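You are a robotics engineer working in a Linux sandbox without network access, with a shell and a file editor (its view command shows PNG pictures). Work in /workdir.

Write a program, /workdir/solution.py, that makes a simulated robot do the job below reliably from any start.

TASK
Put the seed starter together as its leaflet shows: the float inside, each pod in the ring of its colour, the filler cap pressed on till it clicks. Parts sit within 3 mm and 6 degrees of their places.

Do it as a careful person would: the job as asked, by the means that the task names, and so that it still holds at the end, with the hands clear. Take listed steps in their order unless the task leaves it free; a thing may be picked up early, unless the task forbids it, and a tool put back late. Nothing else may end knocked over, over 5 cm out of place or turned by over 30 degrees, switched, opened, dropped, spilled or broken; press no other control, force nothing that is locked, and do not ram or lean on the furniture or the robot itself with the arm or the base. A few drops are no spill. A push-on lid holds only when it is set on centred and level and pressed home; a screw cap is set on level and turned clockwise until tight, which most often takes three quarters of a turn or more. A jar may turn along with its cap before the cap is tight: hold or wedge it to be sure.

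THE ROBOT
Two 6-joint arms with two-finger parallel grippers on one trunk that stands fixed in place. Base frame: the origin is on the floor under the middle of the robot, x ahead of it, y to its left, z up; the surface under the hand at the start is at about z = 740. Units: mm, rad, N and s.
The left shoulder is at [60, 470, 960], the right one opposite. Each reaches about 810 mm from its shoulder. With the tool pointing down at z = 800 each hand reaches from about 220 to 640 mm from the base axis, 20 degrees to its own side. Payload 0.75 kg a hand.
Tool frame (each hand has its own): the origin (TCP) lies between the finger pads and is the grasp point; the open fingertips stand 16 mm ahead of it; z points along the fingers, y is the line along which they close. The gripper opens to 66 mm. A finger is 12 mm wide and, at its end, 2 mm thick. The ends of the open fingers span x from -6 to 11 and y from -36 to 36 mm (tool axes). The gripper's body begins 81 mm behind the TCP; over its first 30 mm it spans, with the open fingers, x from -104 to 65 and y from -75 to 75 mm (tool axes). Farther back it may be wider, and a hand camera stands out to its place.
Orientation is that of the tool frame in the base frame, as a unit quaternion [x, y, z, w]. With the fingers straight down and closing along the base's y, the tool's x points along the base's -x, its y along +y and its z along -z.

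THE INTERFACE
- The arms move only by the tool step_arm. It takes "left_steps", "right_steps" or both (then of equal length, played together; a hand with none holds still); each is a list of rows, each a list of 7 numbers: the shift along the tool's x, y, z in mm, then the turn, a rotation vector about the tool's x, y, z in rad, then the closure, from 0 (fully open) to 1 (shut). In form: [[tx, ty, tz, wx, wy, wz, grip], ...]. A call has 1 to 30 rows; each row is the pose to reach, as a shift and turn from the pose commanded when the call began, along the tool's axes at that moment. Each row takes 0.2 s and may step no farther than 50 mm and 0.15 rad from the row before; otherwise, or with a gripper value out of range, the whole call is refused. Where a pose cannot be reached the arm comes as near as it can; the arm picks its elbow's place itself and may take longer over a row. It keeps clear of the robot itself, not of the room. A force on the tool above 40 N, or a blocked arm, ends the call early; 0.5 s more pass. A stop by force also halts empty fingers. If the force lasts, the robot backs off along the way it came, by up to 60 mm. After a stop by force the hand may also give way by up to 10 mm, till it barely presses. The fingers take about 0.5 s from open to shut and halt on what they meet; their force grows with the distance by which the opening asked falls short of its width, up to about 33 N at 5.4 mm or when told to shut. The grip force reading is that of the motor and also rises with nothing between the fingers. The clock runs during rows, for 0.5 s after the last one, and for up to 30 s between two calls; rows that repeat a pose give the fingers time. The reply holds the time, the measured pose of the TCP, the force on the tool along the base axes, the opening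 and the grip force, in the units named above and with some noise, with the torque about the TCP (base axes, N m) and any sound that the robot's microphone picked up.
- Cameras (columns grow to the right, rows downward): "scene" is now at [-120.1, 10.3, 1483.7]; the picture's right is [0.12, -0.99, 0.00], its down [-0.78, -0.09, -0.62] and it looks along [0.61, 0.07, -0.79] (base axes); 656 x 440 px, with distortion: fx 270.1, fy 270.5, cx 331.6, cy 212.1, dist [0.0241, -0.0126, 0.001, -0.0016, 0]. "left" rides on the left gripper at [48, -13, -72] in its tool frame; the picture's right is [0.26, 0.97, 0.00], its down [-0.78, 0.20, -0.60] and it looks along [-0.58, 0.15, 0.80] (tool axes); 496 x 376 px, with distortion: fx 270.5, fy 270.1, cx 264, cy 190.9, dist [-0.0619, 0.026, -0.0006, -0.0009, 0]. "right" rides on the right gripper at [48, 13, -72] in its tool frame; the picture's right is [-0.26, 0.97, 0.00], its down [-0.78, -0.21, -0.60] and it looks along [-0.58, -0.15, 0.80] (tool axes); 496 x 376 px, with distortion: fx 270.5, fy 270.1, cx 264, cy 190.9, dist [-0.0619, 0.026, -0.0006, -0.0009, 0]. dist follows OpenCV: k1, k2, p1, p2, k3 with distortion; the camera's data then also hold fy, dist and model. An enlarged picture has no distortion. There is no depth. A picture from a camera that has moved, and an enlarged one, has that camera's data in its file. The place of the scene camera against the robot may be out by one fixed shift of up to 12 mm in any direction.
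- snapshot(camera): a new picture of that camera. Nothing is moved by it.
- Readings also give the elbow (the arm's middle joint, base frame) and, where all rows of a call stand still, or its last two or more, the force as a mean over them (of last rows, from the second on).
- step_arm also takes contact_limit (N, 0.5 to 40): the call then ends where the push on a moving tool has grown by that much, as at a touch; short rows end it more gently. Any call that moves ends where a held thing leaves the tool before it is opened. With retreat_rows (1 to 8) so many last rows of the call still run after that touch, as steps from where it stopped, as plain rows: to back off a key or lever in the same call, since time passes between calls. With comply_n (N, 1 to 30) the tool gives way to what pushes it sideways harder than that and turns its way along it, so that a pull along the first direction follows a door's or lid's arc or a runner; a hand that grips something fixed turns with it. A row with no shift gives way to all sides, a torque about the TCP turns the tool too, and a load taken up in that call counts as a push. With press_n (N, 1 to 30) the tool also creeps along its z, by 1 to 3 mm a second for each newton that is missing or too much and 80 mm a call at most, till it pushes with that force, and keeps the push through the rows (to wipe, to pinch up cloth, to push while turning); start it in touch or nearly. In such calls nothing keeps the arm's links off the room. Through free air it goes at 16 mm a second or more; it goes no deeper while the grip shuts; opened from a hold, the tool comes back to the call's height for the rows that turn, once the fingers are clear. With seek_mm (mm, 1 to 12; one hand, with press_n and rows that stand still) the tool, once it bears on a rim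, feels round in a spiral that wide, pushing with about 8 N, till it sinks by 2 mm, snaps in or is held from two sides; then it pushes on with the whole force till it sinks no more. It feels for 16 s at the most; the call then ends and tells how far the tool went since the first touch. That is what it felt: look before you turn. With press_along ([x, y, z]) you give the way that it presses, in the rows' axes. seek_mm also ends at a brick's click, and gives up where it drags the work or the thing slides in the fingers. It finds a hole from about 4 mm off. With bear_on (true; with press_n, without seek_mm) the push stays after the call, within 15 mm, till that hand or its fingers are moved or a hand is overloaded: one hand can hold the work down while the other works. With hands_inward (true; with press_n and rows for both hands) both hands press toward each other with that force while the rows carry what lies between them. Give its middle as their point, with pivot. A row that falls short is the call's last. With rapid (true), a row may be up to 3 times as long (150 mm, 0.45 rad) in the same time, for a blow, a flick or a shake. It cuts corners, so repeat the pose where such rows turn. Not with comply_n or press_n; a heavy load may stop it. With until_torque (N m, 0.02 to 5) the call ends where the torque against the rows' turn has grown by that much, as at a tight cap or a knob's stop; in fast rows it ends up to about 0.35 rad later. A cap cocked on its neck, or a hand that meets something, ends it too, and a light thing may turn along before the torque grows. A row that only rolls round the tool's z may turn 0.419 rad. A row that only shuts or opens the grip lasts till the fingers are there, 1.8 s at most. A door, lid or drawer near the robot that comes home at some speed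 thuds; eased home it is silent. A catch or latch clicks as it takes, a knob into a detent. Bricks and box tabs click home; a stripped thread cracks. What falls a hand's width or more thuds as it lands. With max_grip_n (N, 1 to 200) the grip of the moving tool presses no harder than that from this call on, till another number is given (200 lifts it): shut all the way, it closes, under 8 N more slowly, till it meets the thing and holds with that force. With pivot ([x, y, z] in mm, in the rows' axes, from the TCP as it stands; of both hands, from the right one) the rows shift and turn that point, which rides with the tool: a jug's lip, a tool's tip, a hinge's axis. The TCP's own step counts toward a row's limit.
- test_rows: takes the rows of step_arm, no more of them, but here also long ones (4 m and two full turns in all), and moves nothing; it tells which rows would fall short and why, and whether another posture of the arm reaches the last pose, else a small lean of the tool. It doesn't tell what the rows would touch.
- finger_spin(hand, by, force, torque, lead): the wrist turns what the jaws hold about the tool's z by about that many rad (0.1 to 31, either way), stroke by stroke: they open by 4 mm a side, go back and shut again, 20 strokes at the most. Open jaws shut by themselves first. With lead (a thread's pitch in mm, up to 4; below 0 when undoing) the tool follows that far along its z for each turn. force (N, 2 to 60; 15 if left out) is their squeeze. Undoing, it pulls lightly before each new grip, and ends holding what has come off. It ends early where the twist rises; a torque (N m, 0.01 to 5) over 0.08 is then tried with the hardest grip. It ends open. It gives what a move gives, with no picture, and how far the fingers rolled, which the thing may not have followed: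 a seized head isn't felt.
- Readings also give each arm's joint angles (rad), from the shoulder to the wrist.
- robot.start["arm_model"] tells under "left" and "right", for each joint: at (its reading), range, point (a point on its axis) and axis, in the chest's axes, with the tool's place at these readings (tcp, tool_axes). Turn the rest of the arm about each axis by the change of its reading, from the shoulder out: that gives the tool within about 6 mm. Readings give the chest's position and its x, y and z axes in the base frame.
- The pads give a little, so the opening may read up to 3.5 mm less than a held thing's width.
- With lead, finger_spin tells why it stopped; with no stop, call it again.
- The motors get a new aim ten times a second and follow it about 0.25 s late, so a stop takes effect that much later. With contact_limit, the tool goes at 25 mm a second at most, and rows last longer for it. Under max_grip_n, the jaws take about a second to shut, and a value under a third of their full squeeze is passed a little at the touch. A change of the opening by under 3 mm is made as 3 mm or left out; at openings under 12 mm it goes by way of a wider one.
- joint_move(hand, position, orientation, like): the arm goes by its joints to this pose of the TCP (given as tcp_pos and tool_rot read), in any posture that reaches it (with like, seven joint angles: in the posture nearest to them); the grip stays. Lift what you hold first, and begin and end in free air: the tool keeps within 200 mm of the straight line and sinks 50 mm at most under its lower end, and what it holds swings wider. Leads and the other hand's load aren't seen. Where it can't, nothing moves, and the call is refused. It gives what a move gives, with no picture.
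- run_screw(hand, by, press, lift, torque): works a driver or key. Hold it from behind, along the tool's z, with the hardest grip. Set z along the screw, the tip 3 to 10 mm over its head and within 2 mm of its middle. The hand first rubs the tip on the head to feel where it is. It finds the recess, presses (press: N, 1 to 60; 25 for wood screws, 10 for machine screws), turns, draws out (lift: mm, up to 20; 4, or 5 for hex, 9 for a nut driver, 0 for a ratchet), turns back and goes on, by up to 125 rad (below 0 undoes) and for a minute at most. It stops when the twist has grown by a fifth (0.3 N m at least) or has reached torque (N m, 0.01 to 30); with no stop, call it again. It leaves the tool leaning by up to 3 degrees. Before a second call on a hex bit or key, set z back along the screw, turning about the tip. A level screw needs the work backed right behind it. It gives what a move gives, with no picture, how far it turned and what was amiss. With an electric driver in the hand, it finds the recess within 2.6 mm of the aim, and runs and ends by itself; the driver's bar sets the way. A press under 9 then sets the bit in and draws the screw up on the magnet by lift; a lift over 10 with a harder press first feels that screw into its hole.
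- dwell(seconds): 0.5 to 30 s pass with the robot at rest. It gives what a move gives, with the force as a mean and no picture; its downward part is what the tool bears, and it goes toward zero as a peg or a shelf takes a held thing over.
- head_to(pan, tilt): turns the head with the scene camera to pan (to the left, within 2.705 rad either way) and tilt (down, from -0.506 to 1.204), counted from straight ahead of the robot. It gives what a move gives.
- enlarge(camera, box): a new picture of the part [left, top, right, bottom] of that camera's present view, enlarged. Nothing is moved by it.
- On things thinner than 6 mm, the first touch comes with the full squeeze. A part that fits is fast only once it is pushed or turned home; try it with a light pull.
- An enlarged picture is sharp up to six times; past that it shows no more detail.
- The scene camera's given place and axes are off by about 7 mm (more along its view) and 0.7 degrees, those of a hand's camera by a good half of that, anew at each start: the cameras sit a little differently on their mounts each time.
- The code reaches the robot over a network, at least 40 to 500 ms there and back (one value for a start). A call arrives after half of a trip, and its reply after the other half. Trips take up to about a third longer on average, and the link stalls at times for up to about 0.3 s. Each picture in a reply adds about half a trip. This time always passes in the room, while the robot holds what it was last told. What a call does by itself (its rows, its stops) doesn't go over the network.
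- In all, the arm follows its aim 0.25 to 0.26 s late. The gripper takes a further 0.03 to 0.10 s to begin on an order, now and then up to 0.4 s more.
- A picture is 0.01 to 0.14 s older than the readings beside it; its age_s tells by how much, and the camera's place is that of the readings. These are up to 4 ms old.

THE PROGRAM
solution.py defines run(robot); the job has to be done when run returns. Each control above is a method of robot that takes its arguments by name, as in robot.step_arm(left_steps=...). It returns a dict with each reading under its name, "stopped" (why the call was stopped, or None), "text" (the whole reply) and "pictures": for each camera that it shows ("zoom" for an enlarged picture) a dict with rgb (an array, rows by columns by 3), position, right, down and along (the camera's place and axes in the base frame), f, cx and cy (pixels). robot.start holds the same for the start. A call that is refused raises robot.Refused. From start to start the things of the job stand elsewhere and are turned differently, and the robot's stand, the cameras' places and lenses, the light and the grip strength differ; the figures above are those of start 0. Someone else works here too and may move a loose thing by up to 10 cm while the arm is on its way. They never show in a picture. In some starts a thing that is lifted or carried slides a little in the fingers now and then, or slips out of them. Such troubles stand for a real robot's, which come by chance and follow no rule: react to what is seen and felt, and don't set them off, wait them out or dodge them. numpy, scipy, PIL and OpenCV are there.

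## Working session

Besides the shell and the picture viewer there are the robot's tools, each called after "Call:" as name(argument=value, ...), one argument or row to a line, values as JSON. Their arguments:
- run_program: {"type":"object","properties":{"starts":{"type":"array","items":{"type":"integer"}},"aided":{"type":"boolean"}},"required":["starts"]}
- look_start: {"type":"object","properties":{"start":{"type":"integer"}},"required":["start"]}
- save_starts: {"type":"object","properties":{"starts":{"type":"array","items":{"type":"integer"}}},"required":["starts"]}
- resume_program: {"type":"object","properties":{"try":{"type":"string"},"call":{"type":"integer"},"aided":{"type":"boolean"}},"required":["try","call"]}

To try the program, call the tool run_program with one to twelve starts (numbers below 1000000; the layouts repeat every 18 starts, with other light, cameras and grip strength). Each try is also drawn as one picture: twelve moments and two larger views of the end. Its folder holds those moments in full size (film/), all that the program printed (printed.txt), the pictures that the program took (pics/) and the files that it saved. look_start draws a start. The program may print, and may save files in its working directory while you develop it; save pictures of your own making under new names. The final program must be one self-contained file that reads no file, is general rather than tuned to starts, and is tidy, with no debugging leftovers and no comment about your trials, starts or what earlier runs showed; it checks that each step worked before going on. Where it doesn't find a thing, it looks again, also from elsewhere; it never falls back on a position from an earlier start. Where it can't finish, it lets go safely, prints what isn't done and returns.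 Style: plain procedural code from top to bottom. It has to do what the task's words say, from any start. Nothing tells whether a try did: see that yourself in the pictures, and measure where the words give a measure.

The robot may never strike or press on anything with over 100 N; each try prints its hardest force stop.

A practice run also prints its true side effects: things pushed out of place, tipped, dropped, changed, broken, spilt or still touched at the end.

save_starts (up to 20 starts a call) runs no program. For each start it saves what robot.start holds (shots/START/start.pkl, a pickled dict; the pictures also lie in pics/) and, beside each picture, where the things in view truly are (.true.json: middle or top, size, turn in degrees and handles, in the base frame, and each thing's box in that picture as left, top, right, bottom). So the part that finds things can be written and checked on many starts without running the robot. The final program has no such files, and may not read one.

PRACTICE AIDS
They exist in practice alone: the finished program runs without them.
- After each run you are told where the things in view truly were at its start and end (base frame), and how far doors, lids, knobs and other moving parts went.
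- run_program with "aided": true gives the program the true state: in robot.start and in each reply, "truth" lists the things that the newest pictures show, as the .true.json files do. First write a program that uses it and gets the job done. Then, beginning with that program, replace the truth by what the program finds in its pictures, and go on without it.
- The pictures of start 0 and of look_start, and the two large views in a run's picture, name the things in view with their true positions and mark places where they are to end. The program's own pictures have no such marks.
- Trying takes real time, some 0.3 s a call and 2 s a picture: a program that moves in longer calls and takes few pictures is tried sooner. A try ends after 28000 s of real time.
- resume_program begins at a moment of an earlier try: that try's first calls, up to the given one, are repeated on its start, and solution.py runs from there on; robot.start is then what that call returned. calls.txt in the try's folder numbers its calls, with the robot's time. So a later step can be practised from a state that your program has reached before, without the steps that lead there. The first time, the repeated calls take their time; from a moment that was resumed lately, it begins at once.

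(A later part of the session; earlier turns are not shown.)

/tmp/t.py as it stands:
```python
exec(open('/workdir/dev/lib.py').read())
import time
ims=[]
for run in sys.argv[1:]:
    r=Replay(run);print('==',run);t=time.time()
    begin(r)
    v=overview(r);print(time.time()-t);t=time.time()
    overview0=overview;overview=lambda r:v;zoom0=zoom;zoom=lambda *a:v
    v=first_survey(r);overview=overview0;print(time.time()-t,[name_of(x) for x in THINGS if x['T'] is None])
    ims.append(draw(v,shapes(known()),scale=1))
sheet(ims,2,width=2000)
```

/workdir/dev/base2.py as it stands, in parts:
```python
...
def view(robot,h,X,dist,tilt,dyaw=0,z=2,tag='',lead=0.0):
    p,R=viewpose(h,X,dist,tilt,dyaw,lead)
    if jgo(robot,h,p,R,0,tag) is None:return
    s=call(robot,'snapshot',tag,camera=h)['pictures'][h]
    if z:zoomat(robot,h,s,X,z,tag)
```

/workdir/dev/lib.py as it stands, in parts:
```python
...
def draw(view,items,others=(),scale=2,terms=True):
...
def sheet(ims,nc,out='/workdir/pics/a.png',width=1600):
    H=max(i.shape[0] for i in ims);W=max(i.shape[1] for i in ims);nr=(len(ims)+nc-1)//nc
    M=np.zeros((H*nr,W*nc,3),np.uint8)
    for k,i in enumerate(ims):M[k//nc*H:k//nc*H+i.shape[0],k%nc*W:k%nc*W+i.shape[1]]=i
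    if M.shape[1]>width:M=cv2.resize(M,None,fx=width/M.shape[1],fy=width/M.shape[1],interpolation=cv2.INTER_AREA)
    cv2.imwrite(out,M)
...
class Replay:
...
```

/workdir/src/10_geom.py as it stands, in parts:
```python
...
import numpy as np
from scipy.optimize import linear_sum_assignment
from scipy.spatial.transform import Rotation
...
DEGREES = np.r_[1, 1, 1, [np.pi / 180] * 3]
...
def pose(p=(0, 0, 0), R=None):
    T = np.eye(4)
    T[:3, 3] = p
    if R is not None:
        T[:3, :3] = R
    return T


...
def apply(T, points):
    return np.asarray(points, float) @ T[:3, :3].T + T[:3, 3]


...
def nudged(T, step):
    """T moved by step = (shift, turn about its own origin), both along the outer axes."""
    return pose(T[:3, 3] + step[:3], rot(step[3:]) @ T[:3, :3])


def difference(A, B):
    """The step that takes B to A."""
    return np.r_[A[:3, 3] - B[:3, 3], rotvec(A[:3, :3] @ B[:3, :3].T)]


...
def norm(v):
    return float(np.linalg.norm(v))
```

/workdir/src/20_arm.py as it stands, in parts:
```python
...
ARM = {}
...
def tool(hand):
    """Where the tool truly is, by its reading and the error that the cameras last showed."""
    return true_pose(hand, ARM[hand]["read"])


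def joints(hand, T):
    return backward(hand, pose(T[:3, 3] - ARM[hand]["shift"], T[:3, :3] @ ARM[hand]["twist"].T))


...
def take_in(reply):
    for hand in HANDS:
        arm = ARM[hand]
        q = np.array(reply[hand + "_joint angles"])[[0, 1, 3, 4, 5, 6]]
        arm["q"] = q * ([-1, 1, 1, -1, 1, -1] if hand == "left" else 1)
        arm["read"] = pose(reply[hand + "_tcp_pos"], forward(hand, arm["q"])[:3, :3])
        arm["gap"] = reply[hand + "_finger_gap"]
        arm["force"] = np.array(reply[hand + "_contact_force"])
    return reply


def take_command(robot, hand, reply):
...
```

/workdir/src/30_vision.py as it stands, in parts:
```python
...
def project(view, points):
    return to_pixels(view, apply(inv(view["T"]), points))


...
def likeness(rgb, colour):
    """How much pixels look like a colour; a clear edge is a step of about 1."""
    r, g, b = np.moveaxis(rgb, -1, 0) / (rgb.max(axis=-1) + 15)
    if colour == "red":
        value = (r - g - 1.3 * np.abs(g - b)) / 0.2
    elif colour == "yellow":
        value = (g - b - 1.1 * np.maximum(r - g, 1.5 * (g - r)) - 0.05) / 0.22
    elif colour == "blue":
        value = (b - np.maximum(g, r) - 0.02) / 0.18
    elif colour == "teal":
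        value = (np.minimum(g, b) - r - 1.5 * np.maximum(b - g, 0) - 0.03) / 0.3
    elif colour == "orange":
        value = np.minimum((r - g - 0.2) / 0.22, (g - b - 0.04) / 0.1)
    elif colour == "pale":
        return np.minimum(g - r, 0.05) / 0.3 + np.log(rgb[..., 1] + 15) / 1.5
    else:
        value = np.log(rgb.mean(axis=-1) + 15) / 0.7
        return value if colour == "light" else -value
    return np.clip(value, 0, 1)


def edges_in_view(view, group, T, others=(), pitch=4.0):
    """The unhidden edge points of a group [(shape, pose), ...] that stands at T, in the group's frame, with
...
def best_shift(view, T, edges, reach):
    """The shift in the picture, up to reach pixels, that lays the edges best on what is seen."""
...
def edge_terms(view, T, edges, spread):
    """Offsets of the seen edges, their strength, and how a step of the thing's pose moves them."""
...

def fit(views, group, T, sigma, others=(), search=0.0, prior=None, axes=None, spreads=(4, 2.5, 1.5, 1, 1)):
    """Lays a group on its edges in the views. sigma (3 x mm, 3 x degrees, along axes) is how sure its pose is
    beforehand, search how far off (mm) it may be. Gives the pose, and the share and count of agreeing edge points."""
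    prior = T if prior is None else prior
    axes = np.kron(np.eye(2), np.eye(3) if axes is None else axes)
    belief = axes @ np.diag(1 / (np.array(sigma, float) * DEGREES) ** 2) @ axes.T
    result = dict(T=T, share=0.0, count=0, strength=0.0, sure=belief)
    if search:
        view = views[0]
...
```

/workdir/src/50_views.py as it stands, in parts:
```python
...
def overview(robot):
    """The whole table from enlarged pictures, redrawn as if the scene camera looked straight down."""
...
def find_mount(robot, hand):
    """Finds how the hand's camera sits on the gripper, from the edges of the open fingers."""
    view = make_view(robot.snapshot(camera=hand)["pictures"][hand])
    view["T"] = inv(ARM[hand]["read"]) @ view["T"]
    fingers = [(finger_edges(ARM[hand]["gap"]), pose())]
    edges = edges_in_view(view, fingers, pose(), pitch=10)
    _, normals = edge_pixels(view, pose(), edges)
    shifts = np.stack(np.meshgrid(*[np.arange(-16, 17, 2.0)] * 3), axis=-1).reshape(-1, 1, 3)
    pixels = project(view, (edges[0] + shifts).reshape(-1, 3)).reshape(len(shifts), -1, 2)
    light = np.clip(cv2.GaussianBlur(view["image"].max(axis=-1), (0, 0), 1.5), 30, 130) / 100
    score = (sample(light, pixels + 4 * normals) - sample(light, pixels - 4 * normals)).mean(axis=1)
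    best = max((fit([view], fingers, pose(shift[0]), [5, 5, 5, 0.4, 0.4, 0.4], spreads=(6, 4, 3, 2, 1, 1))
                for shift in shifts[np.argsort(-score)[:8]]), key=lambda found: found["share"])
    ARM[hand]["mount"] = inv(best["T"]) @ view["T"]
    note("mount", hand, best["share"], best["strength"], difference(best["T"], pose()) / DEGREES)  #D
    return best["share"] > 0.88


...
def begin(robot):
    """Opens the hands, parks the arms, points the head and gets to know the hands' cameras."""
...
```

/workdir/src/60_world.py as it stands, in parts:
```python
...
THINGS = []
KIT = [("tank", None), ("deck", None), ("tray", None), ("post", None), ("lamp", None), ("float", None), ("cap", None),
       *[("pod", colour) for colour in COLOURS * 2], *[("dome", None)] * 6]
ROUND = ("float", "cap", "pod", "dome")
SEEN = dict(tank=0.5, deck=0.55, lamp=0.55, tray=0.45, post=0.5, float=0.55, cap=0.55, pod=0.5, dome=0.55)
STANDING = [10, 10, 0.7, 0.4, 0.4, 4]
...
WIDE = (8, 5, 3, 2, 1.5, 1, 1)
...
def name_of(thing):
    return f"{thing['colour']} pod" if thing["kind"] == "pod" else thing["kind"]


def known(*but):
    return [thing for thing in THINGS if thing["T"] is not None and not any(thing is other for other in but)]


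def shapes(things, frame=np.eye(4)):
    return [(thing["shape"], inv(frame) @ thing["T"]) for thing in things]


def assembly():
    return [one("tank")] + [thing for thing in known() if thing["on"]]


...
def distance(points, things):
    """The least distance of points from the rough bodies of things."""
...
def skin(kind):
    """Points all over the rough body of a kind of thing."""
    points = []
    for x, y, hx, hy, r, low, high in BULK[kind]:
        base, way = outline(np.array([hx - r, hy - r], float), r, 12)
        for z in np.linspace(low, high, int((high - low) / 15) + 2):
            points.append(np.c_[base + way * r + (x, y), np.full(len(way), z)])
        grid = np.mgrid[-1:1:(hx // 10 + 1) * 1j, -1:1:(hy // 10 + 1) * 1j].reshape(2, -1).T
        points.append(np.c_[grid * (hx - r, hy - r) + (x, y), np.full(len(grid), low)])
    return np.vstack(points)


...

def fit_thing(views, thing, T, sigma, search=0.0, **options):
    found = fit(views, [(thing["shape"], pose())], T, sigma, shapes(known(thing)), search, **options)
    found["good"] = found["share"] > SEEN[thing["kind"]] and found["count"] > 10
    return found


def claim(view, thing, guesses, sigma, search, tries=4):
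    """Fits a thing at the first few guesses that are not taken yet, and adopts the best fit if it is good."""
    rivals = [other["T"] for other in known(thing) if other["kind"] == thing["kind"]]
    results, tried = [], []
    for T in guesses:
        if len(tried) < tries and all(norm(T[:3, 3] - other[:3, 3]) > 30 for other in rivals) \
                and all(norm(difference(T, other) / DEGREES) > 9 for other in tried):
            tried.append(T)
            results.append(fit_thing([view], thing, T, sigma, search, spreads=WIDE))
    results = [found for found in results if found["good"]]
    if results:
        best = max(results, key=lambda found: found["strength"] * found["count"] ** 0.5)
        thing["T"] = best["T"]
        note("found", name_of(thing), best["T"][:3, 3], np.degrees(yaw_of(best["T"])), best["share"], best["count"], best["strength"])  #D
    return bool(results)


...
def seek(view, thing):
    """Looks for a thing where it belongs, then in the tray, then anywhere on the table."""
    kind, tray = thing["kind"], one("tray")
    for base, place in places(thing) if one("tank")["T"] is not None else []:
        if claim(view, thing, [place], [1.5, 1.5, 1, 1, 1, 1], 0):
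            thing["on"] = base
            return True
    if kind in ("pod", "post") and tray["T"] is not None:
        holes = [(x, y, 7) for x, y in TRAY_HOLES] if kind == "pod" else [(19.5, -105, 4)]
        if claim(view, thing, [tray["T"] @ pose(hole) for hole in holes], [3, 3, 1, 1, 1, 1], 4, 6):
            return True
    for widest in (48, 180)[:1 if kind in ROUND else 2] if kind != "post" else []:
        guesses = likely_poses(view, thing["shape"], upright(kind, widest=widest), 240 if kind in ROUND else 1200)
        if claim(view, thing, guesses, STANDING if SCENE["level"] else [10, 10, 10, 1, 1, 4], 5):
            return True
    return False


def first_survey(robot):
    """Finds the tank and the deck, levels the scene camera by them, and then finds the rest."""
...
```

View /workdir/start0/pics/000_scene.png

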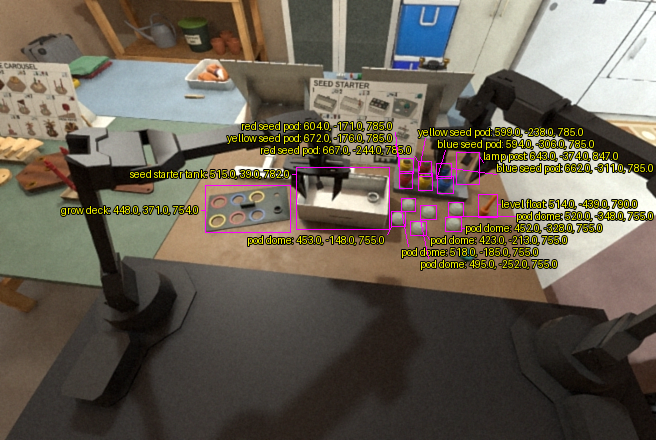

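```bash
cd /workdir; ls pics | head -50; ls shots; python3 /tmp/t.py 008_start0 009_start8 2>&1 | tail -70
```

```text
a.png
all0.png
all1.png
b.png
0
1
10
11
12
13
14
15
16
17
2
3
4
5
6
7
8
9
== 008_start0
mount left 0.988304078578949 0.8367936015129089 [ 1.17 -0.36  1.64 -0.03  0.04  0.37]
mount right 0.9106578230857849 0.7246884703636169 [ 0.31 -1.03  5.24  0.21  0.06 -0.3 ]
1.2837939262390137
found tank [489.46  41.01 739.68] -2.0292630404405876 0.8563803434371948 481 0.6333872079849243
found deck [441.98 371.04 739.95] 17.323876677153066 0.9751226902008057 499 0.6867718696594238
level [ 0.    0.   -1.84  0.12 -0.19  0.  ]
rings ['red', 'blue', 'yellow', 'yellow', 'red', 'blue']
found tray [514.31  19.37 739.98] -1.9716103366638857 0.7763553857803345 59 0.6072235703468323
found lamp [607.7  360.29 739.74] 0.7209757137643609 0.9110439419746399 220 0.7107566595077515
found float [ 510.25 -437.25  739.92] 0.0216068286077249 0.978723406791687 46 0.6554553508758545
found cap [ 337.44 -349.8   739.97] 0.06346304858754098 0.7647058963775635 26 0.525573194026947
found red pod [ 608.25 -170.18  740.08] 0.11065232299316595 0.5245764255523682 33 0.34441807866096497
found yellow pod [ 603.4  -238.72  740.11] 0.21246402934119285 0.7648175358772278 51 0.5670453906059265
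found blue pod [ 597.94 -307.25  740.06] 0.01679836022982498 0.6615384817123413 43 0.44815194606781006
found red pod [ 673.05 -244.15  740.09] 0.027744331952657957 0.5291900634765625 26 0.344192236661911
found yellow pod [ 677.19 -175.3   740.09] -0.004970614983350549 0.8083263635635376 41 0.5424540638923645
found blue pod [ 666.86 -312.51  740.07] 0.011042963037972062 0.714541494846344 37 0.5137771964073181
found dome [ 451.49 -146.19  739.82] 0.0005568744250741848 0.9470648765563965 37 0.678695559501648
found dome [ 516.09 -183.18  739.83] -0.0018981304481983272 0.9743589758872986 38 0.6114420294761658
found dome [ 518.32 -347.    739.84] -0.0006697447822206359 0.9428571462631226 33 0.6514686346054077
found dome [ 450.22 -325.96  739.84] -0.0007411115957556899 0.9736841917037964 37 0.6016261577606201
found dome [ 420.78 -210.64  739.83] 0.0018021772036051194 0.9504103064537048 38 0.5618078708648682
found dome [ 492.69 -249.95  739.83] 0.003951577720267684 0.9230769276618958 36 0.5564994812011719
5.162639617919922 ['post']
== 009_start8
mount left 0.9800233244895935 0.8095879554748535 [-0.44 -5.82 -3.33  0.07 -0.14  0.11]
mount right 0.9015179872512817 0.7160624861717224 [ 0.58  2.13  1.46 -0.14 -0.38 -0.12]
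1.1781885623931885
found tank [547.71  48.5  743.41] -4.691738131693258 0.8044122457504272 431 0.5630477666854858
found deck [427.95 383.58 744.67] 3.474564814963457 0.9961165189743042 513 0.7216840982437134
level [ 0.    0.   -1.33 -0.17  0.19  0.  ]
rings ['red', 'blue', 'yellow', 'yellow', 'red', 'blue']
found tray [571.05  25.03 739.99] -4.7271253951899 0.7027806639671326 41 0.543610155582428
found lamp [622.91 394.33 739.62] 11.892240704034378 0.9535933136940002 226 0.7532181143760681
found float [ 513.72 -429.92  739.86] 0.0072613368969127725 1.0 47 0.6777903437614441
found cap [ 367.   -423.18  740.  ] 0.015753045997418978 0.8582714200019836 27 0.5783083438873291
found yellow pod [ 601.62 -272.28  740.21] -0.001144057864437537 0.733847439289093 49 0.5473568439483643
found blue pod [ 606.35 -340.85  740.12] -0.01256917276681054 0.7230769395828247 47 0.48634445667266846
found yellow pod [ 665.69 -199.1   740.17] -0.005863529702381566 0.6851180791854858 44 0.49378737807273865
found blue pod [ 674.94 -336.05  740.12] 0.10409637752669906 0.6512805223464966 35 0.47881680727005005
found dome [ 357.52 -172.8   739.87] -0.0009576176469048174 1.0 40 0.678068220615387
found dome [ 470.56 -155.6   739.8 ] 0.002112037517289568 0.9750000238418579 39 0.67889803647995
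found dome [ 510.45 -243.36  739.84] 0.0001836775786731269 1.0 39 0.6676309704780579
found dome [ 343.64 -298.5   739.82] -0.0005520309719834004 0.9743589758872986 38 0.6212448477745056
found dome [ 425.87 -243.89  739.81] -0.0006012836060254488 0.9512194991111755 39 0.6111641526222229
found dome [ 446.72 -327.03  739.81] -0.0009540843697221834 0.9230769276618958 36 0.5954865217208862
5.0282769203186035 ['post', 'red pod', 'red pod']
```

View /workdir/pics/a.png

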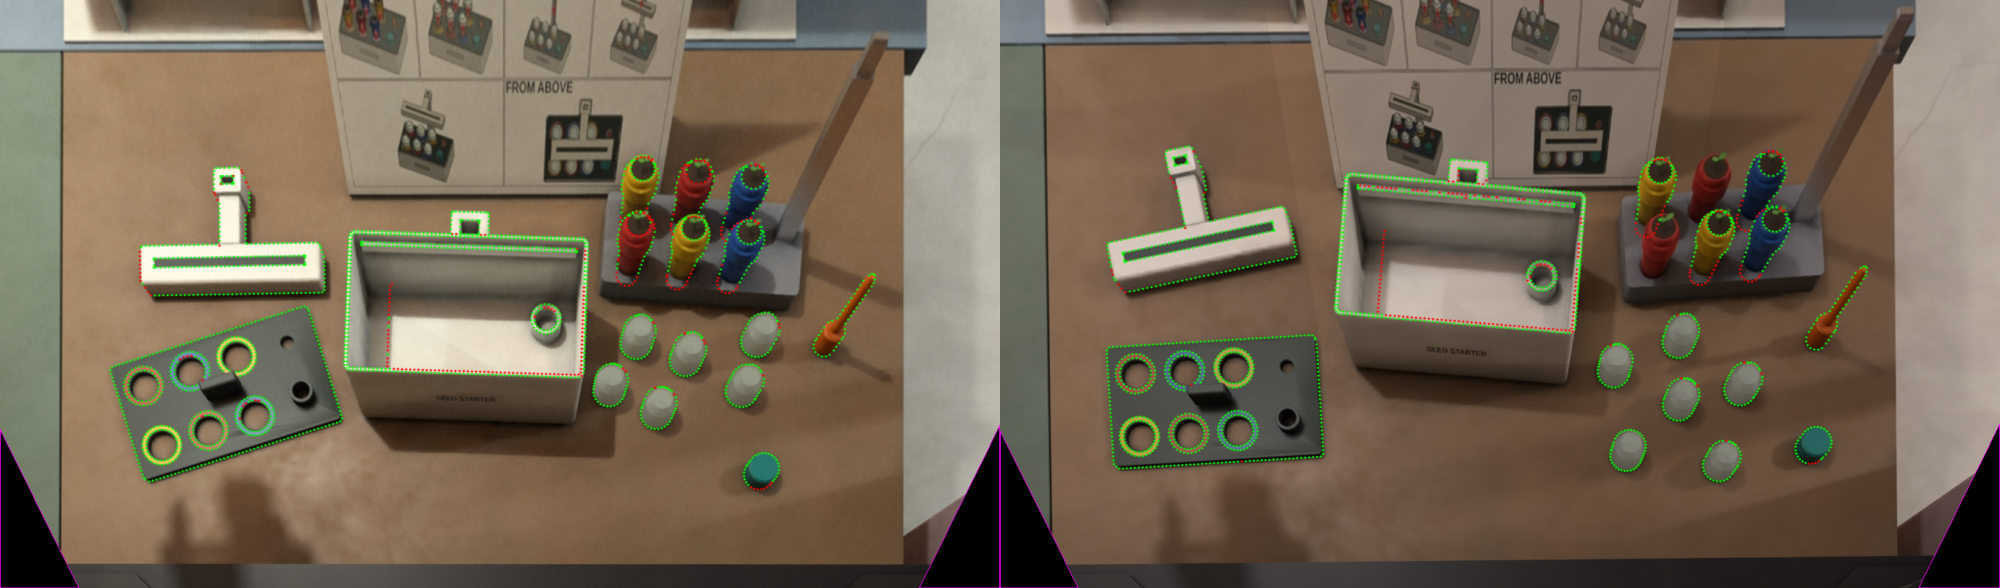

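```bash
cd /workdir; ls shots/0 shots/0/pics; python3 - <<'E'
import json,glob
for s in range(18):
    f=f'shots/{s}/pics/000_scene.true.json'
    try: d=json.load(open(f))
    except Exception as e:
        print(s,e);continue
    if s==0: print(json.dumps(d)[:1500])
E
```

```text
shots/0:
pics
start.pkl

shots/0/pics:
000_left.json
000_left.png
000_left.true.json
000_right.json
000_right.png
000_right.true.json
000_scene.json
000_scene.png
000_scene.true.json
{"time_s": 0.0, "things": [{"name": "seed starter tank", "centre": [515.0, 39.0, 782.0], "size": [290.0, 208.0, 85.0], "yaw": -92.0, "tilt": 0, "foot_top_z": [740.0, 825.0], "box": [296, 167, 389, 229]}, {"name": "level float", "centre": [514.0, -439.0, 790.0], "size": [28.0, 28.0, 100.0], "yaw": -103.0, "tilt": 0, "foot_top_z": [740.0, 840.0], "box": [478, 194, 497, 217]}, {"name": "grow deck", "centre": [448.0, 371.0, 754.0], "size": [280.0, 160.0, 28.0], "yaw": -72.0, "tilt": 0, "foot_top_z": [740.0, 768.0], "box": [205, 185, 290, 232]}, {"name": "red seed pod", "centre": [667.0, -244.0, 785.0], "size": [44.0, 44.0, 77.0], "yaw": -94.0, "tilt": 0, "foot_top_z": [747.0, 824.0], "box": [418, 161, 431, 176]}, {"name": "pod dome", "centre": [453.0, -148.0, 755.0], "size": [43.0, 43.0, 31.0], "yaw": -92.0, "tilt": 0, "foot_top_z": [740.0, 771.0], "box": [391, 211, 405, 226]}, {"name": "blue seed pod", "centre": [594.0, -306.0, 785.0], "size": [44.0, 44.0, 77.0], "yaw": -94.0, "tilt": 0, "foot_top_z": [747.0, 824.0], "box": [437, 176, 453, 193]}, {"name": "pod dome", "centre": [423.0, -213.0, 755.0], "size": [43.0, 43.0, 31.0], "yaw": -98.0, "tilt": 0, "foot_top_z": [740.0, 771.0], "box": [410, 221, 426, 235]}, {"name": "yellow seed pod", "centre": [672.0, -176.0, 785.0], "size": [44.0, 44.0, 77.0], "yaw": -94.0, "tilt":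 0, "foot_top_z": [747.0, 824.0], "box": [399, 158, 413, 173]}, {"name": "pod dome", "centre": [452.0, -328.0, 755.0], "size": [43.0, 43.0, 31.0], "yaw": -94.0, 
```

```bash
cd /workdir; python3 - <<'E'
import re
s=open('src/30_vision.py').read()
i=s.index('def fit(views')
s=s[:i]+'''def belief_of(sigma, frame, centre):
    """The weight of a step about centre, for a pose that is sure to sigma (3 x mm, 3 x degrees) in a frame."""
    effect = np.eye(6)
    effect[:3, 3:] = np.cross(np.eye(3), frame[:3, 3] - centre[:3, 3]).T
    effect = np.kron(np.eye(2), frame[:3, :3].T) @ effect / (np.array(sigma, float) * DEGREES)[:, None]
    return effect.T @ effect


def adjust(sights, centre, beliefs, steps, spreads):
    """Finds the steps about centre, one for each belief, that lay all sights on their edges at once.

    A sight is (view, group in centre's frame, things in the way, sign of each step for that group).
    Gives the steps, their joint weight, and for each sight the share and count of agreeing edge points."""
    belief = sure = block_diag(*beliefs)
    steps = np.array(steps, float)
    for turn, spread in enumerate(spreads):
        poses = [nudged(centre, np.dot(signs, steps)) for *_, signs in sights]
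        if turn in (0, 2):
            edges = [edges_in_view(view, group, T, others) for (view, group, others, _), T in zip(sights, poses)]
        terms = []
        for (view, *_, signs), T, seen in zip(sights, poses, edges):
            offsets, strength, moves = edge_terms(view, T, seen, spread) if len(seen[0]) > 3 else \\
                (np.zeros(0), np.zeros(0), np.zeros((0, 6)))
            terms.append((offsets, strength, np.kron(signs, moves)))
        offsets, strength, moves = [np.concatenate(column) for column in zip(*terms)]
        trust = np.concatenate([np.full(len(term[0]), 2.0 * 60 / max(len(term[0]), 60)) for term in terms])
        step = np.zeros(steps.size)
        for _ in range(4):
            w = trust * np.minimum(strength / 0.4, 1) ** 2 / (1 + ((offsets - moves @ step) / (0.8 * spread)) ** 2) ** 2
            sure = moves.T @ (moves * w[:, None]) + belief
            step = np.linalg.solve(sure, moves.T @ (w * offsets) - belief @ steps.ravel())
        steps += step.reshape(-1, 6)
    scores = []
    for offsets, strength, moves in terms:
        agree = (np.abs(offsets - moves @ step) < 1.2 * spread) * np.minimum(2 * (strength / 0.4) ** 2, 1)
        total = max(len(agree), 1)
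        scores.append(dict(share=agree.sum() / total, count=int(agree.sum()), strength=agree @ strength / total,
                           visible=len(agree)))
    return steps, sure, scores


def fit(view, group, T, sigma, others=(), search=0.0, spreads=(4, 2.5, 1.5, 1, 1)):
    """Lays a group on its edges in a view. sigma (3 x mm, 3 x degrees) is how sure its pose is beforehand,
    search how far off (mm) it may be. Gives the pose, and the share and count of agreeing edge points."""
    belief, step = belief_of(sigma, pose(T[:3, 3]), T), np.zeros(6)
    edges = edges_in_view(view, group, T, others) if search else [()]
    if len(edges[0]) > 11:
        world = apply(T, edges[0])
        shift = best_shift(view, T, edges, search * view["f"][0] / norm(world.mean(axis=0) - view["T"][:3, 3]))
        pixels = project(view, world)
        moves = np.stack([(project(view, apply(nudged(T, 1e-3 * e), edges[0])) - pixels).ravel() * 1e3
                          for e in np.eye(6)], axis=1) / np.sqrt(len(pixels))
        wanted = np.tile(shift, len(pixels)) / np.sqrt(len(pixels))
        step = np.linalg.solve(moves.T @ moves + belief, moves.T @ wanted)
    steps, sure, scores = adjust([(view, group, others, [1])], T, [belief], [step], spreads)
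    return dict(scores[0], T=nudged(T, steps[0]), sure=sure)


'''
open('src/30_vision.py','w').write(s)
s=open('src/10_geom.py').read()
s=s.replace("from scipy.optimize","from scipy.linalg import block_diag\nfrom scipy.optimize")
open('src/10_geom.py','w').write(s)
s=open('src/50_views.py').read()
s=s.replace("fit([view], fingers","fit(view, fingers")
open('src/50_views.py','w').write(s)
s=open('src/20_arm.py').read()
s=s.replace('''        arm["force"] = np.array(reply[hand + "_contact_force"])
''','''        arm["force"] = np.array(reply[hand + "_contact_force"])
        if arm["held"]:
            arm["held"]["T"] = tool(hand) @ arm["hold"]
''')
s=s.replace('''def joints(hand, T):''','''def correct(hand, T):
    """Takes T for the true pose of the tool as it stands."""
    arm = ARM[hand]
    arm["shift"], arm["twist"] = T[:3, 3] - arm["read"][:3, 3], arm["read"][:3, :3].T @ T[:3, :3]
    if arm["held"]:
        arm["held"]["T"] = T @ arm["hold"]


def joints(hand, T):''')
open('src/20_arm.py','w').write(s)

s=open('src/60_world.py').read()
s=s.replace('("deck", None), ("tray", None), ("post", None), ("lamp", None), ("float", None), ("cap", None),','("deck", None), ("tray", None), ("post", None), ("lamp", None), ("float", None), ("cap", None),')
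s=s.replace('''def fit_thing(views, thing, T, sigma, search=0.0, **options):
    found = fit(views, [''','''def fit_thing(view, thing, T, sigma, search=0.0, **options):
    found = fit(view, [''').replace("fit_thing([view]","fit_thing(view")
s=s.replace('''def claim(view, thing, guesses, sigma, search, tries=4):
    """Fits a thing at the first few guesses that are not taken yet, and adopts the best fit if it is good."""
    rivals = [other["T"] for other in known(thing) if other["kind"] == thing["kind"]]
    results, tried = [], []
    for T in guesses:
        if len(tried) < tries and all(norm(T[:3, 3] - other[:3, 3]) > 30 for other in rivals) \\
                and all(norm(difference(T, other) / DEGREES) > 9 for other in tried):
''','''def claim(view, thing, guesses, sigma, search, tries=4, within=()):
    """Fits a thing at the first few guesses that no other thing fills, but for those that it sits within,
    and adopts the best fit if it is good."""
    results, tried, body = [], [], skin(thing["kind"])
    for T in guesses:
        if len(tried) < tries and all(norm(difference(T, other) / DEGREES) > 9 for other in tried) \\
                and distance(apply(T, body), known(thing, *within)) > -9:
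''')
s=s.replace('''[1.5, 1.5, 1, 1, 1, 1], 0):''','''[1.5, 1.5, 1, 1, 1, 1], 0, within=assembly()):''')
s=s.replace('''[3, 3, 1, 1, 1, 1], 4, 6):''','''[3, 3, 1, 1, 1, 1], 4, 6, [tray]):''')
open('src/60_world.py','w').write(s)
E
cat > /tmp/t.py <<'E'
exec(open('/workdir/dev/lib.py').read())
import time
ims=[]
def note(*a):
    if a[0]=='found' and a[1] in ('tray','post','red pod','yellow pod','blue pod'): print(*[round(x,2) if isinstance(x,float) else x for x in a])
for run in sys.argv[1:]:
    r=Replay(run);print('==',run);t=time.time()
    begin(r)
    v=overview(r);t=time.time()
    overview0=overview;overview=lambda r:v;zoom0=zoom;zoom=lambda *a:v
    v=first_survey(r);overview=overview0;print(time.time()-t,[name_of(x) for x in THINGS if x['T'] is None])
    ims.append(draw(v,shapes(known()),scale=2)[:900,1500:])
sheet(ims,3,width=2000)
E
python3 /tmp/t.py 008_start0 009_start8 009_start1 2>&1 | tail -40
```

```text
== 008_start0
found tray [265.18 450.27 740.06] -0.08 0.61571 89 0.41409856
found red pod [ 608.33 -170.24  740.08] 0.09 0.52678895 33 0.34338647
found yellow pod [ 603.44 -238.77  740.11] 0.22 0.76482135 51 0.56684715
found blue pod [ 597.99 -307.31  740.05] 0.01 0.65436274 42 0.43725577
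found red pod [ 673.07 -244.2   740.1 ] 0.01 0.59743637 31 0.3937955
found yellow pod [ 603.3  -238.75  740.19] 0.12 0.7347436 49 0.5515201
found blue pod [ 666.81 -312.54  740.05] 0.01 0.7144033 37 0.5000644
5.174854278564453 ['post']
== 009_start8
found tray [ 629.16 -294.04  740.29] 3.78 0.96551895 81 0.62106746
found post [ 654.91 -396.5   745.03] 3.94 0.89151216 75 0.5005844
found red pod [ 589.49 -201.88  746.8 ] 3.78 0.5280315 29 0.33722818
found yellow pod [ 594.   -269.56  747.26] 3.78 0.9040943 47 0.68487674
found blue pod [ 598.68 -337.36  747.52] 3.78 0.8235294 42 0.5759275
found red pod [ 589.47 -201.86  746.82] 3.78 0.51254374 28 0.3323712
found yellow pod [ 594.   -269.56  747.26] 3.78 0.9040943 47 0.68487674
found blue pod [ 598.68 -337.36  747.52] 3.78 0.8235294 42 0.5759275
4.550946950912476 []
== 009_start1
found tray [ 632.18 -331.37  740.49] -4.68 0.98388237 82 0.6390736
found post [ 642.8  -436.79  745.53] -4.34 0.8705622 73 0.54536486
found red pod [ 606.7  -234.7   746.84] -4.68 0.74509805 38 0.48968318
found yellow pod [ 600.75 -302.12  747.41] -4.68 0.9074074 49 0.69551706
found blue pod [ 663.16 -375.06  747.9 ] -4.68 0.73913044 34 0.54450583
found red pod [ 606.67 -234.67  746.85] -4.68 0.74509805 38 0.48992205
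found yellow pod [ 600.76 -302.12  747.4 ] -4.68 0.9074074 49 0.6953258
found blue pod [ 595.43 -369.74  747.75] -4.68 0.7451382 38 0.50870425
4.334500789642334 []
```

```bash
cd /workdir; python3 - <<'E'
s=open('src/60_world.py').read()
s=s.replace('''            points.append(np.c_[base + way * r + (x, y), np.full(len(way), z)])
''','''            points += [np.c_[base + way * r + (x, y), np.full(len(way), z)], [(x, y, z)]]
''')
s=s.replace("tray=0.45","tray=0.7")
s=s.replace('''            results.append(fit_thing(view, thing, T, sigma, search, spreads=WIDE))
''','''            results.append(fit_thing(view, thing, T, sigma, search, spreads=WIDE))
            if results[-1]["good"] and results[-1]["share"] > 0.85:
                break
''')
s=s.replace("[10, 10, 10, 1, 1, 4], 5):","[10, 10, 10, 1, 1, 4], 5, 6 if kind in ROUND else 20):")
open('src/60_world.py','w').write(s)
E
sed -i 's/\[:900,1500:\]/[250:650,1500:2300]/; s/sheet(ims,3,width=2000)/sheet(ims,2,width=1600)/' /tmp/t.py
python3 /tmp/t.py 008_start0 009_start8 009_start1 009_start3 2>&1 | tail -40
```

```text
== 008_start0
found tray [ 626.46 -265.62  740.64] -4.62 0.94818544 82 0.62171346
found post [ 635.57 -370.35  745.04] -4.42 0.82927364 72 0.45437443
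found red pod [ 600.92 -168.71  747.04] -4.62 0.5485119 29 0.37153554
found yellow pod [ 595.24 -236.27  747.57] -4.62 0.8697351 44 0.6655566
found blue pod [ 589.92 -304.04  747.87] -4.62 0.74545455 41 0.51519537
found red pod [ 663.73 -241.39  747.74] -4.62 0.57750607 29 0.34896502
found yellow pod [ 669.38 -173.62  747.19] -4.62 0.80847603 42 0.55653584
found blue pod [ 657.71 -309.22  747.89] -4.63 0.73333335 33 0.5393919
2.985919237136841 []
== 009_start8
found tray [ 629.16 -294.04  740.29] 3.78 0.96551895 81 0.62106746
found post [ 654.91 -396.5   745.03] 3.94 0.89151216 75 0.5005844
found red pod [ 589.49 -201.88  746.8 ] 3.78 0.5280315 29 0.33722818
found yellow pod [ 594.   -269.56  747.26] 3.78 0.9040943 47 0.68487674
found blue pod [ 598.68 -337.36  747.52] 3.78 0.8235294 42 0.5759275
found red pod [ 662.35 -265.16  747.29] 3.78 0.50117683 24 0.3231716
found yellow pod [ 657.86 -197.19  747.01] 3.78 0.80580115 41 0.5923246
found blue pod [ 666.33 -332.73  747.45] 3.78 0.7817319 33 0.5610993
4.144057750701904 []
== 009_start1
found tray [ 632.18 -331.37  740.49] -4.68 0.98388237 82 0.6390736
found post [ 642.8  -436.79  745.53] -4.34 0.8705622 73 0.54536486
found red pod [ 606.7  -234.7   746.84] -4.68 0.74509805 38 0.48968318
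found yellow pod [ 674.68 -239.92  746.96] -4.68 0.8713128 42 0.6406729
found blue pod [ 663.16 -375.06  747.9 ] -4.68 0.73913044 34 0.54450583
found red pod [ 669.11 -307.46  747.42] -4.68 0.51468605 23 0.34094092
found yellow pod [ 600.75 -302.12  747.41] -4.68 0.9074074 49 0.69551706
found blue pod [ 595.43 -369.74  747.75] -4.68 0.7451382 38 0.50870425
4.103307485580444 []
== 009_start3
found tray [ 659.22 -298.86  740.58] -1.08 0.9537442 80 0.6125029
found post [ 675.57 -402.86  745.61] -0.66 0.94790906 73 0.5869834
found red pod [ 627.97 -203.77  746.9 ] -1.08 0.76989645 40 0.50263464
found yellow pod [ 696.41 -204.6   746.93] -1.08 0.9018792 41 0.638851
found blue pod [ 693.48 -340.58  748.18] -1.08 0.7446808 35 0.5443748
found red pod [ 695.01 -272.66  747.57] -1.08 0.70902884 33 0.44160464
found yellow pod [ 626.29 -271.59  747.56] -1.08 0.9200672 50 0.70268136
found blue pod [ 625.36 -339.45  748.07] -1.08 0.69642305 34 0.48862404
3.839503288269043 []
```

View /workdir/pics/a.png

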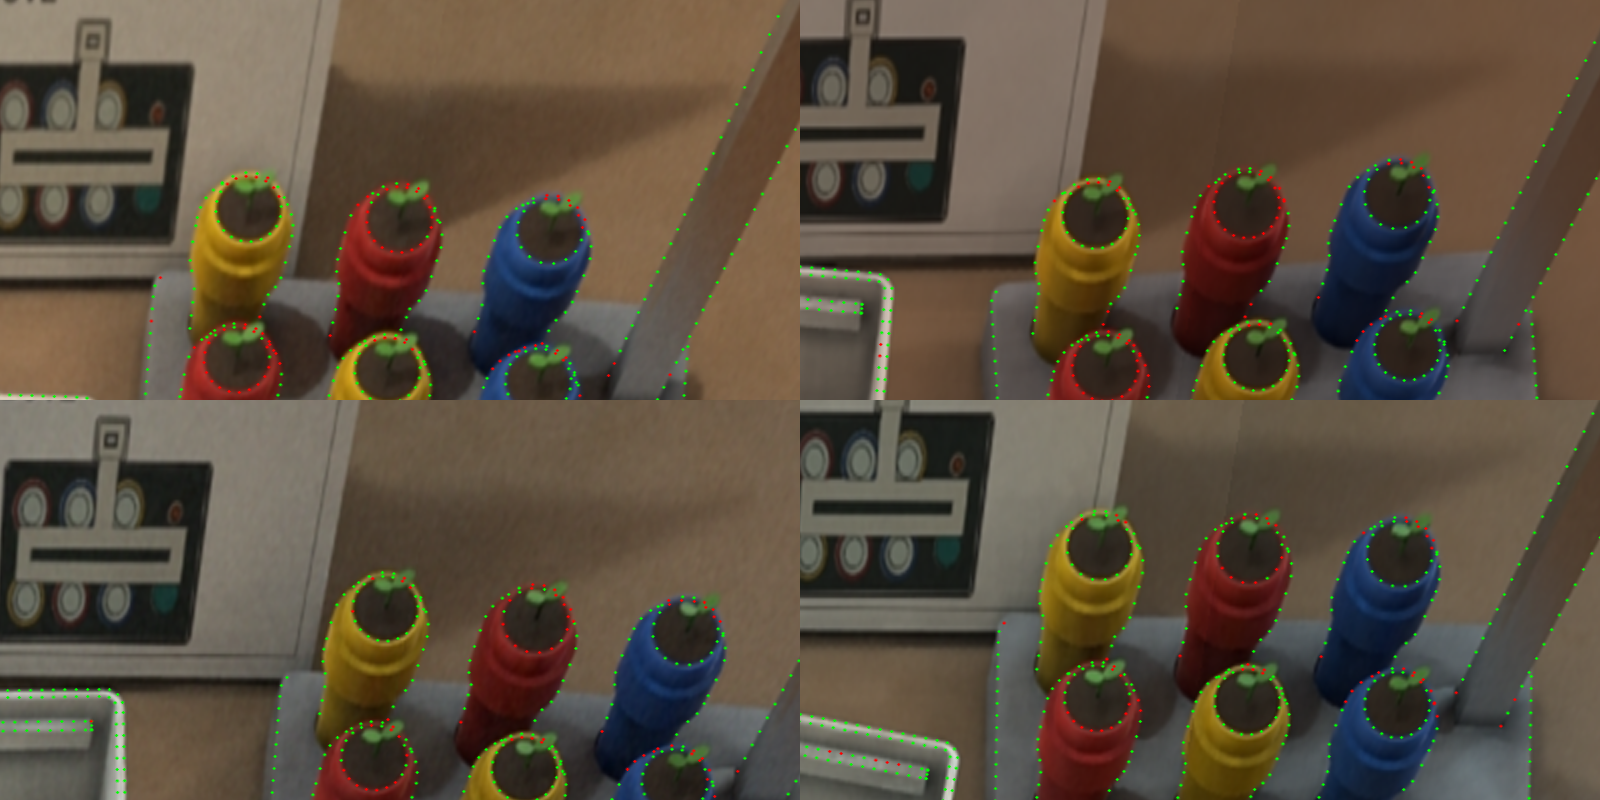

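```bash
cd /workdir; sed -i 's|value = (r - g - 1.3 \* np.abs(g - b)) / 0.2$|value = (r - g - 1.3 * np.abs(g - b)) / 0.45|' src/30_vision.py
python3 /tmp/t.py 008_start0 009_start8 009_start1 009_start3 009_start11 009_start14 008_start6 2>&1 | grep -v "yellow\|blue" | tail -50
python3 - <<'E'
import json
for s in range(18):
    d=json.load(open(f'/workdir/shots/{s}/pics/000_scene.true.json'))['things']
    t=[x for x in d if 'tank' in x['name']][0]
    print(s,t['centre'][:2],t['yaw']+90,sorted([tuple(map(int,x['centre'][:2])) for x in d if 'dome' in x['name']],key=lambda p:-p[1])[:3])
E
```

```text
== 008_start0
found tray [ 626.46 -265.62  740.64] -4.62 0.94818544 82 0.62171346
found post [ 635.57 -370.35  745.04] -4.42 0.82927364 72 0.45437443
found red pod [ 601.05 -168.72  747.05] -4.62 0.8703704 47 0.6191919
found red pod [ 663.25 -241.45  747.58] -4.62 0.79859364 39 0.54957616
2.778743267059326 []
== 009_start8
found tray [ 629.16 -294.04  740.29] 3.78 0.96551895 81 0.62106746
found post [ 654.91 -396.5   745.03] 3.94 0.89151216 75 0.5005844
found red pod [ 589.52 -201.93  746.88] 3.78 0.9259259 50 0.65878266
found red pod [ 662.31 -265.19  747.31] 3.78 0.81440717 39 0.54234236
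3.722054958343506 []
== 009_start1
found tray [ 632.18 -331.37  740.49] -4.68 0.98388237 82 0.6390736
found post [ 642.8  -436.79  745.53] -4.34 0.8705622 73 0.54536486
found red pod [ 606.64 -234.72  746.85] -4.68 0.92156863 47 0.6513329
found red pod [ 668.66 -307.51  747.37] -4.68 0.7239521 33 0.5132677
3.8015737533569336 []
== 009_start3
found tray [ 659.22 -298.86  740.58] -1.08 0.9537442 80 0.6125029
found post [ 675.57 -402.86  745.61] -0.66 0.94790906 73 0.5869834
found red pod [ 627.93 -203.73  746.89] -1.08 0.9423077 49 0.66915554
found red pod [ 694.88 -272.74  747.56] -1.08 0.79710686 37 0.54011095
3.7029731273651123 []
== 009_start11
found tray [ 632.58 -315.04  740.28] 4.52 0.95431185 80 0.602214
found post [ 659.13 -416.83  745.02] 4.66 0.88408184 75 0.5496425
found red pod [ 591.88 -223.56  746.73] 4.52 0.9259259 50 0.66686743
found red pod [ 665.47 -285.86  747.31] 4.52 0.84444445 38 0.5748012
3.9533932209014893 []
== 009_start14
found tray [ 653.47 -280.1   740.2 ] -0.25 0.90142214 75 0.56650347
found post [ 671.75 -384.31  744.68] 0.07 0.8816354 74 0.47861126
found red pod [ 620.32 -185.6   746.79] -0.25 0.92773753 47 0.640132
found red pod [ 687.89 -253.57  747.19] -0.25 0.82608694 38 0.53618574
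3.3919873237609863 []
== 008_start6
replay diverged at 11 snapshot enlarge
Traceback (most recent call last):
  File "/tmp/t.py", line 9, in <module>
    v=overview(r);t=time.time()
  File "/workdir/src/50_views.py", line 60, in overview
    tile = scene_box(robot, low + (high - low) * (column, row), 1.08 * (high - low)[0] / count)
  File "/workdir/src/50_views.py", line 35, in scene_box
    view = make_view(robot.enlarge(camera="scene", box=box)["pictures"]["zoom"])
                     ~~~~~~~~~~~~~^^^^^^^^^^^^^^^^^^^^^^^^^
  File "<string>", line 80, in call
Done
0 [515.0, 39.0] -2.0 [(453, -148), (518, -185), (423, -213)]
1 [552.0, 34.0] 1.0 [(384, -75), (424, -193), (333, -238)]
2 [531.0, 20.0] -4.0 [(440, -172), (511, -199), (349, -248)]
3 [538.0, 21.0] -10.0 [(337, -78), (360, -181), (483, -197)]
4 [497.0, 13.0] 3.0 [(520, -184), (391, -197), (456, -213)]
5 [509.0, 18.0] 10.0 [(428, -190), (519, -193), (449, -256)]
6 [529.0, 25.0] 1.0 [(334, -90), (389, -176), (508, -193)]
7 [539.0, 35.0] 1.0 [(322, -133), (505, -166), (349, -204)]
8 [569.0, 34.0] -5.0 [(471, -165), (358, -180), (425, -252)]
9 [584.0, 16.0] 0.0 [(407, -87), (458, -184), (336, -261)]
10 [511.0, 21.0] -10.0 [(504, -187), (433, -196), (518, -261)]
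11 [529.0, 19.0] 7.0 [(518, -177), (387, -186), (457, -211)]
12 [577.0, 22.0] 4.0 [(421, -112), (517, -183), (332, -205)]
13 [568.0, 14.0] 7.0 [(382, -174), (506, -190), (521, -258)]
14 [568.0, 30.0] -3.0 [(409, -126), (479, -163), (360, -214)]
15 [530.0, 15.0] 1.0 [(520, -177), (454, -194), (388, -217)]
16 [530.0, 26.0] -1.0 [(367, -163), (477, -195), (407, -265)]
17 [528.0, 16.0] -5.0 [(347, -62), (507, -176), (390, -200)]
```

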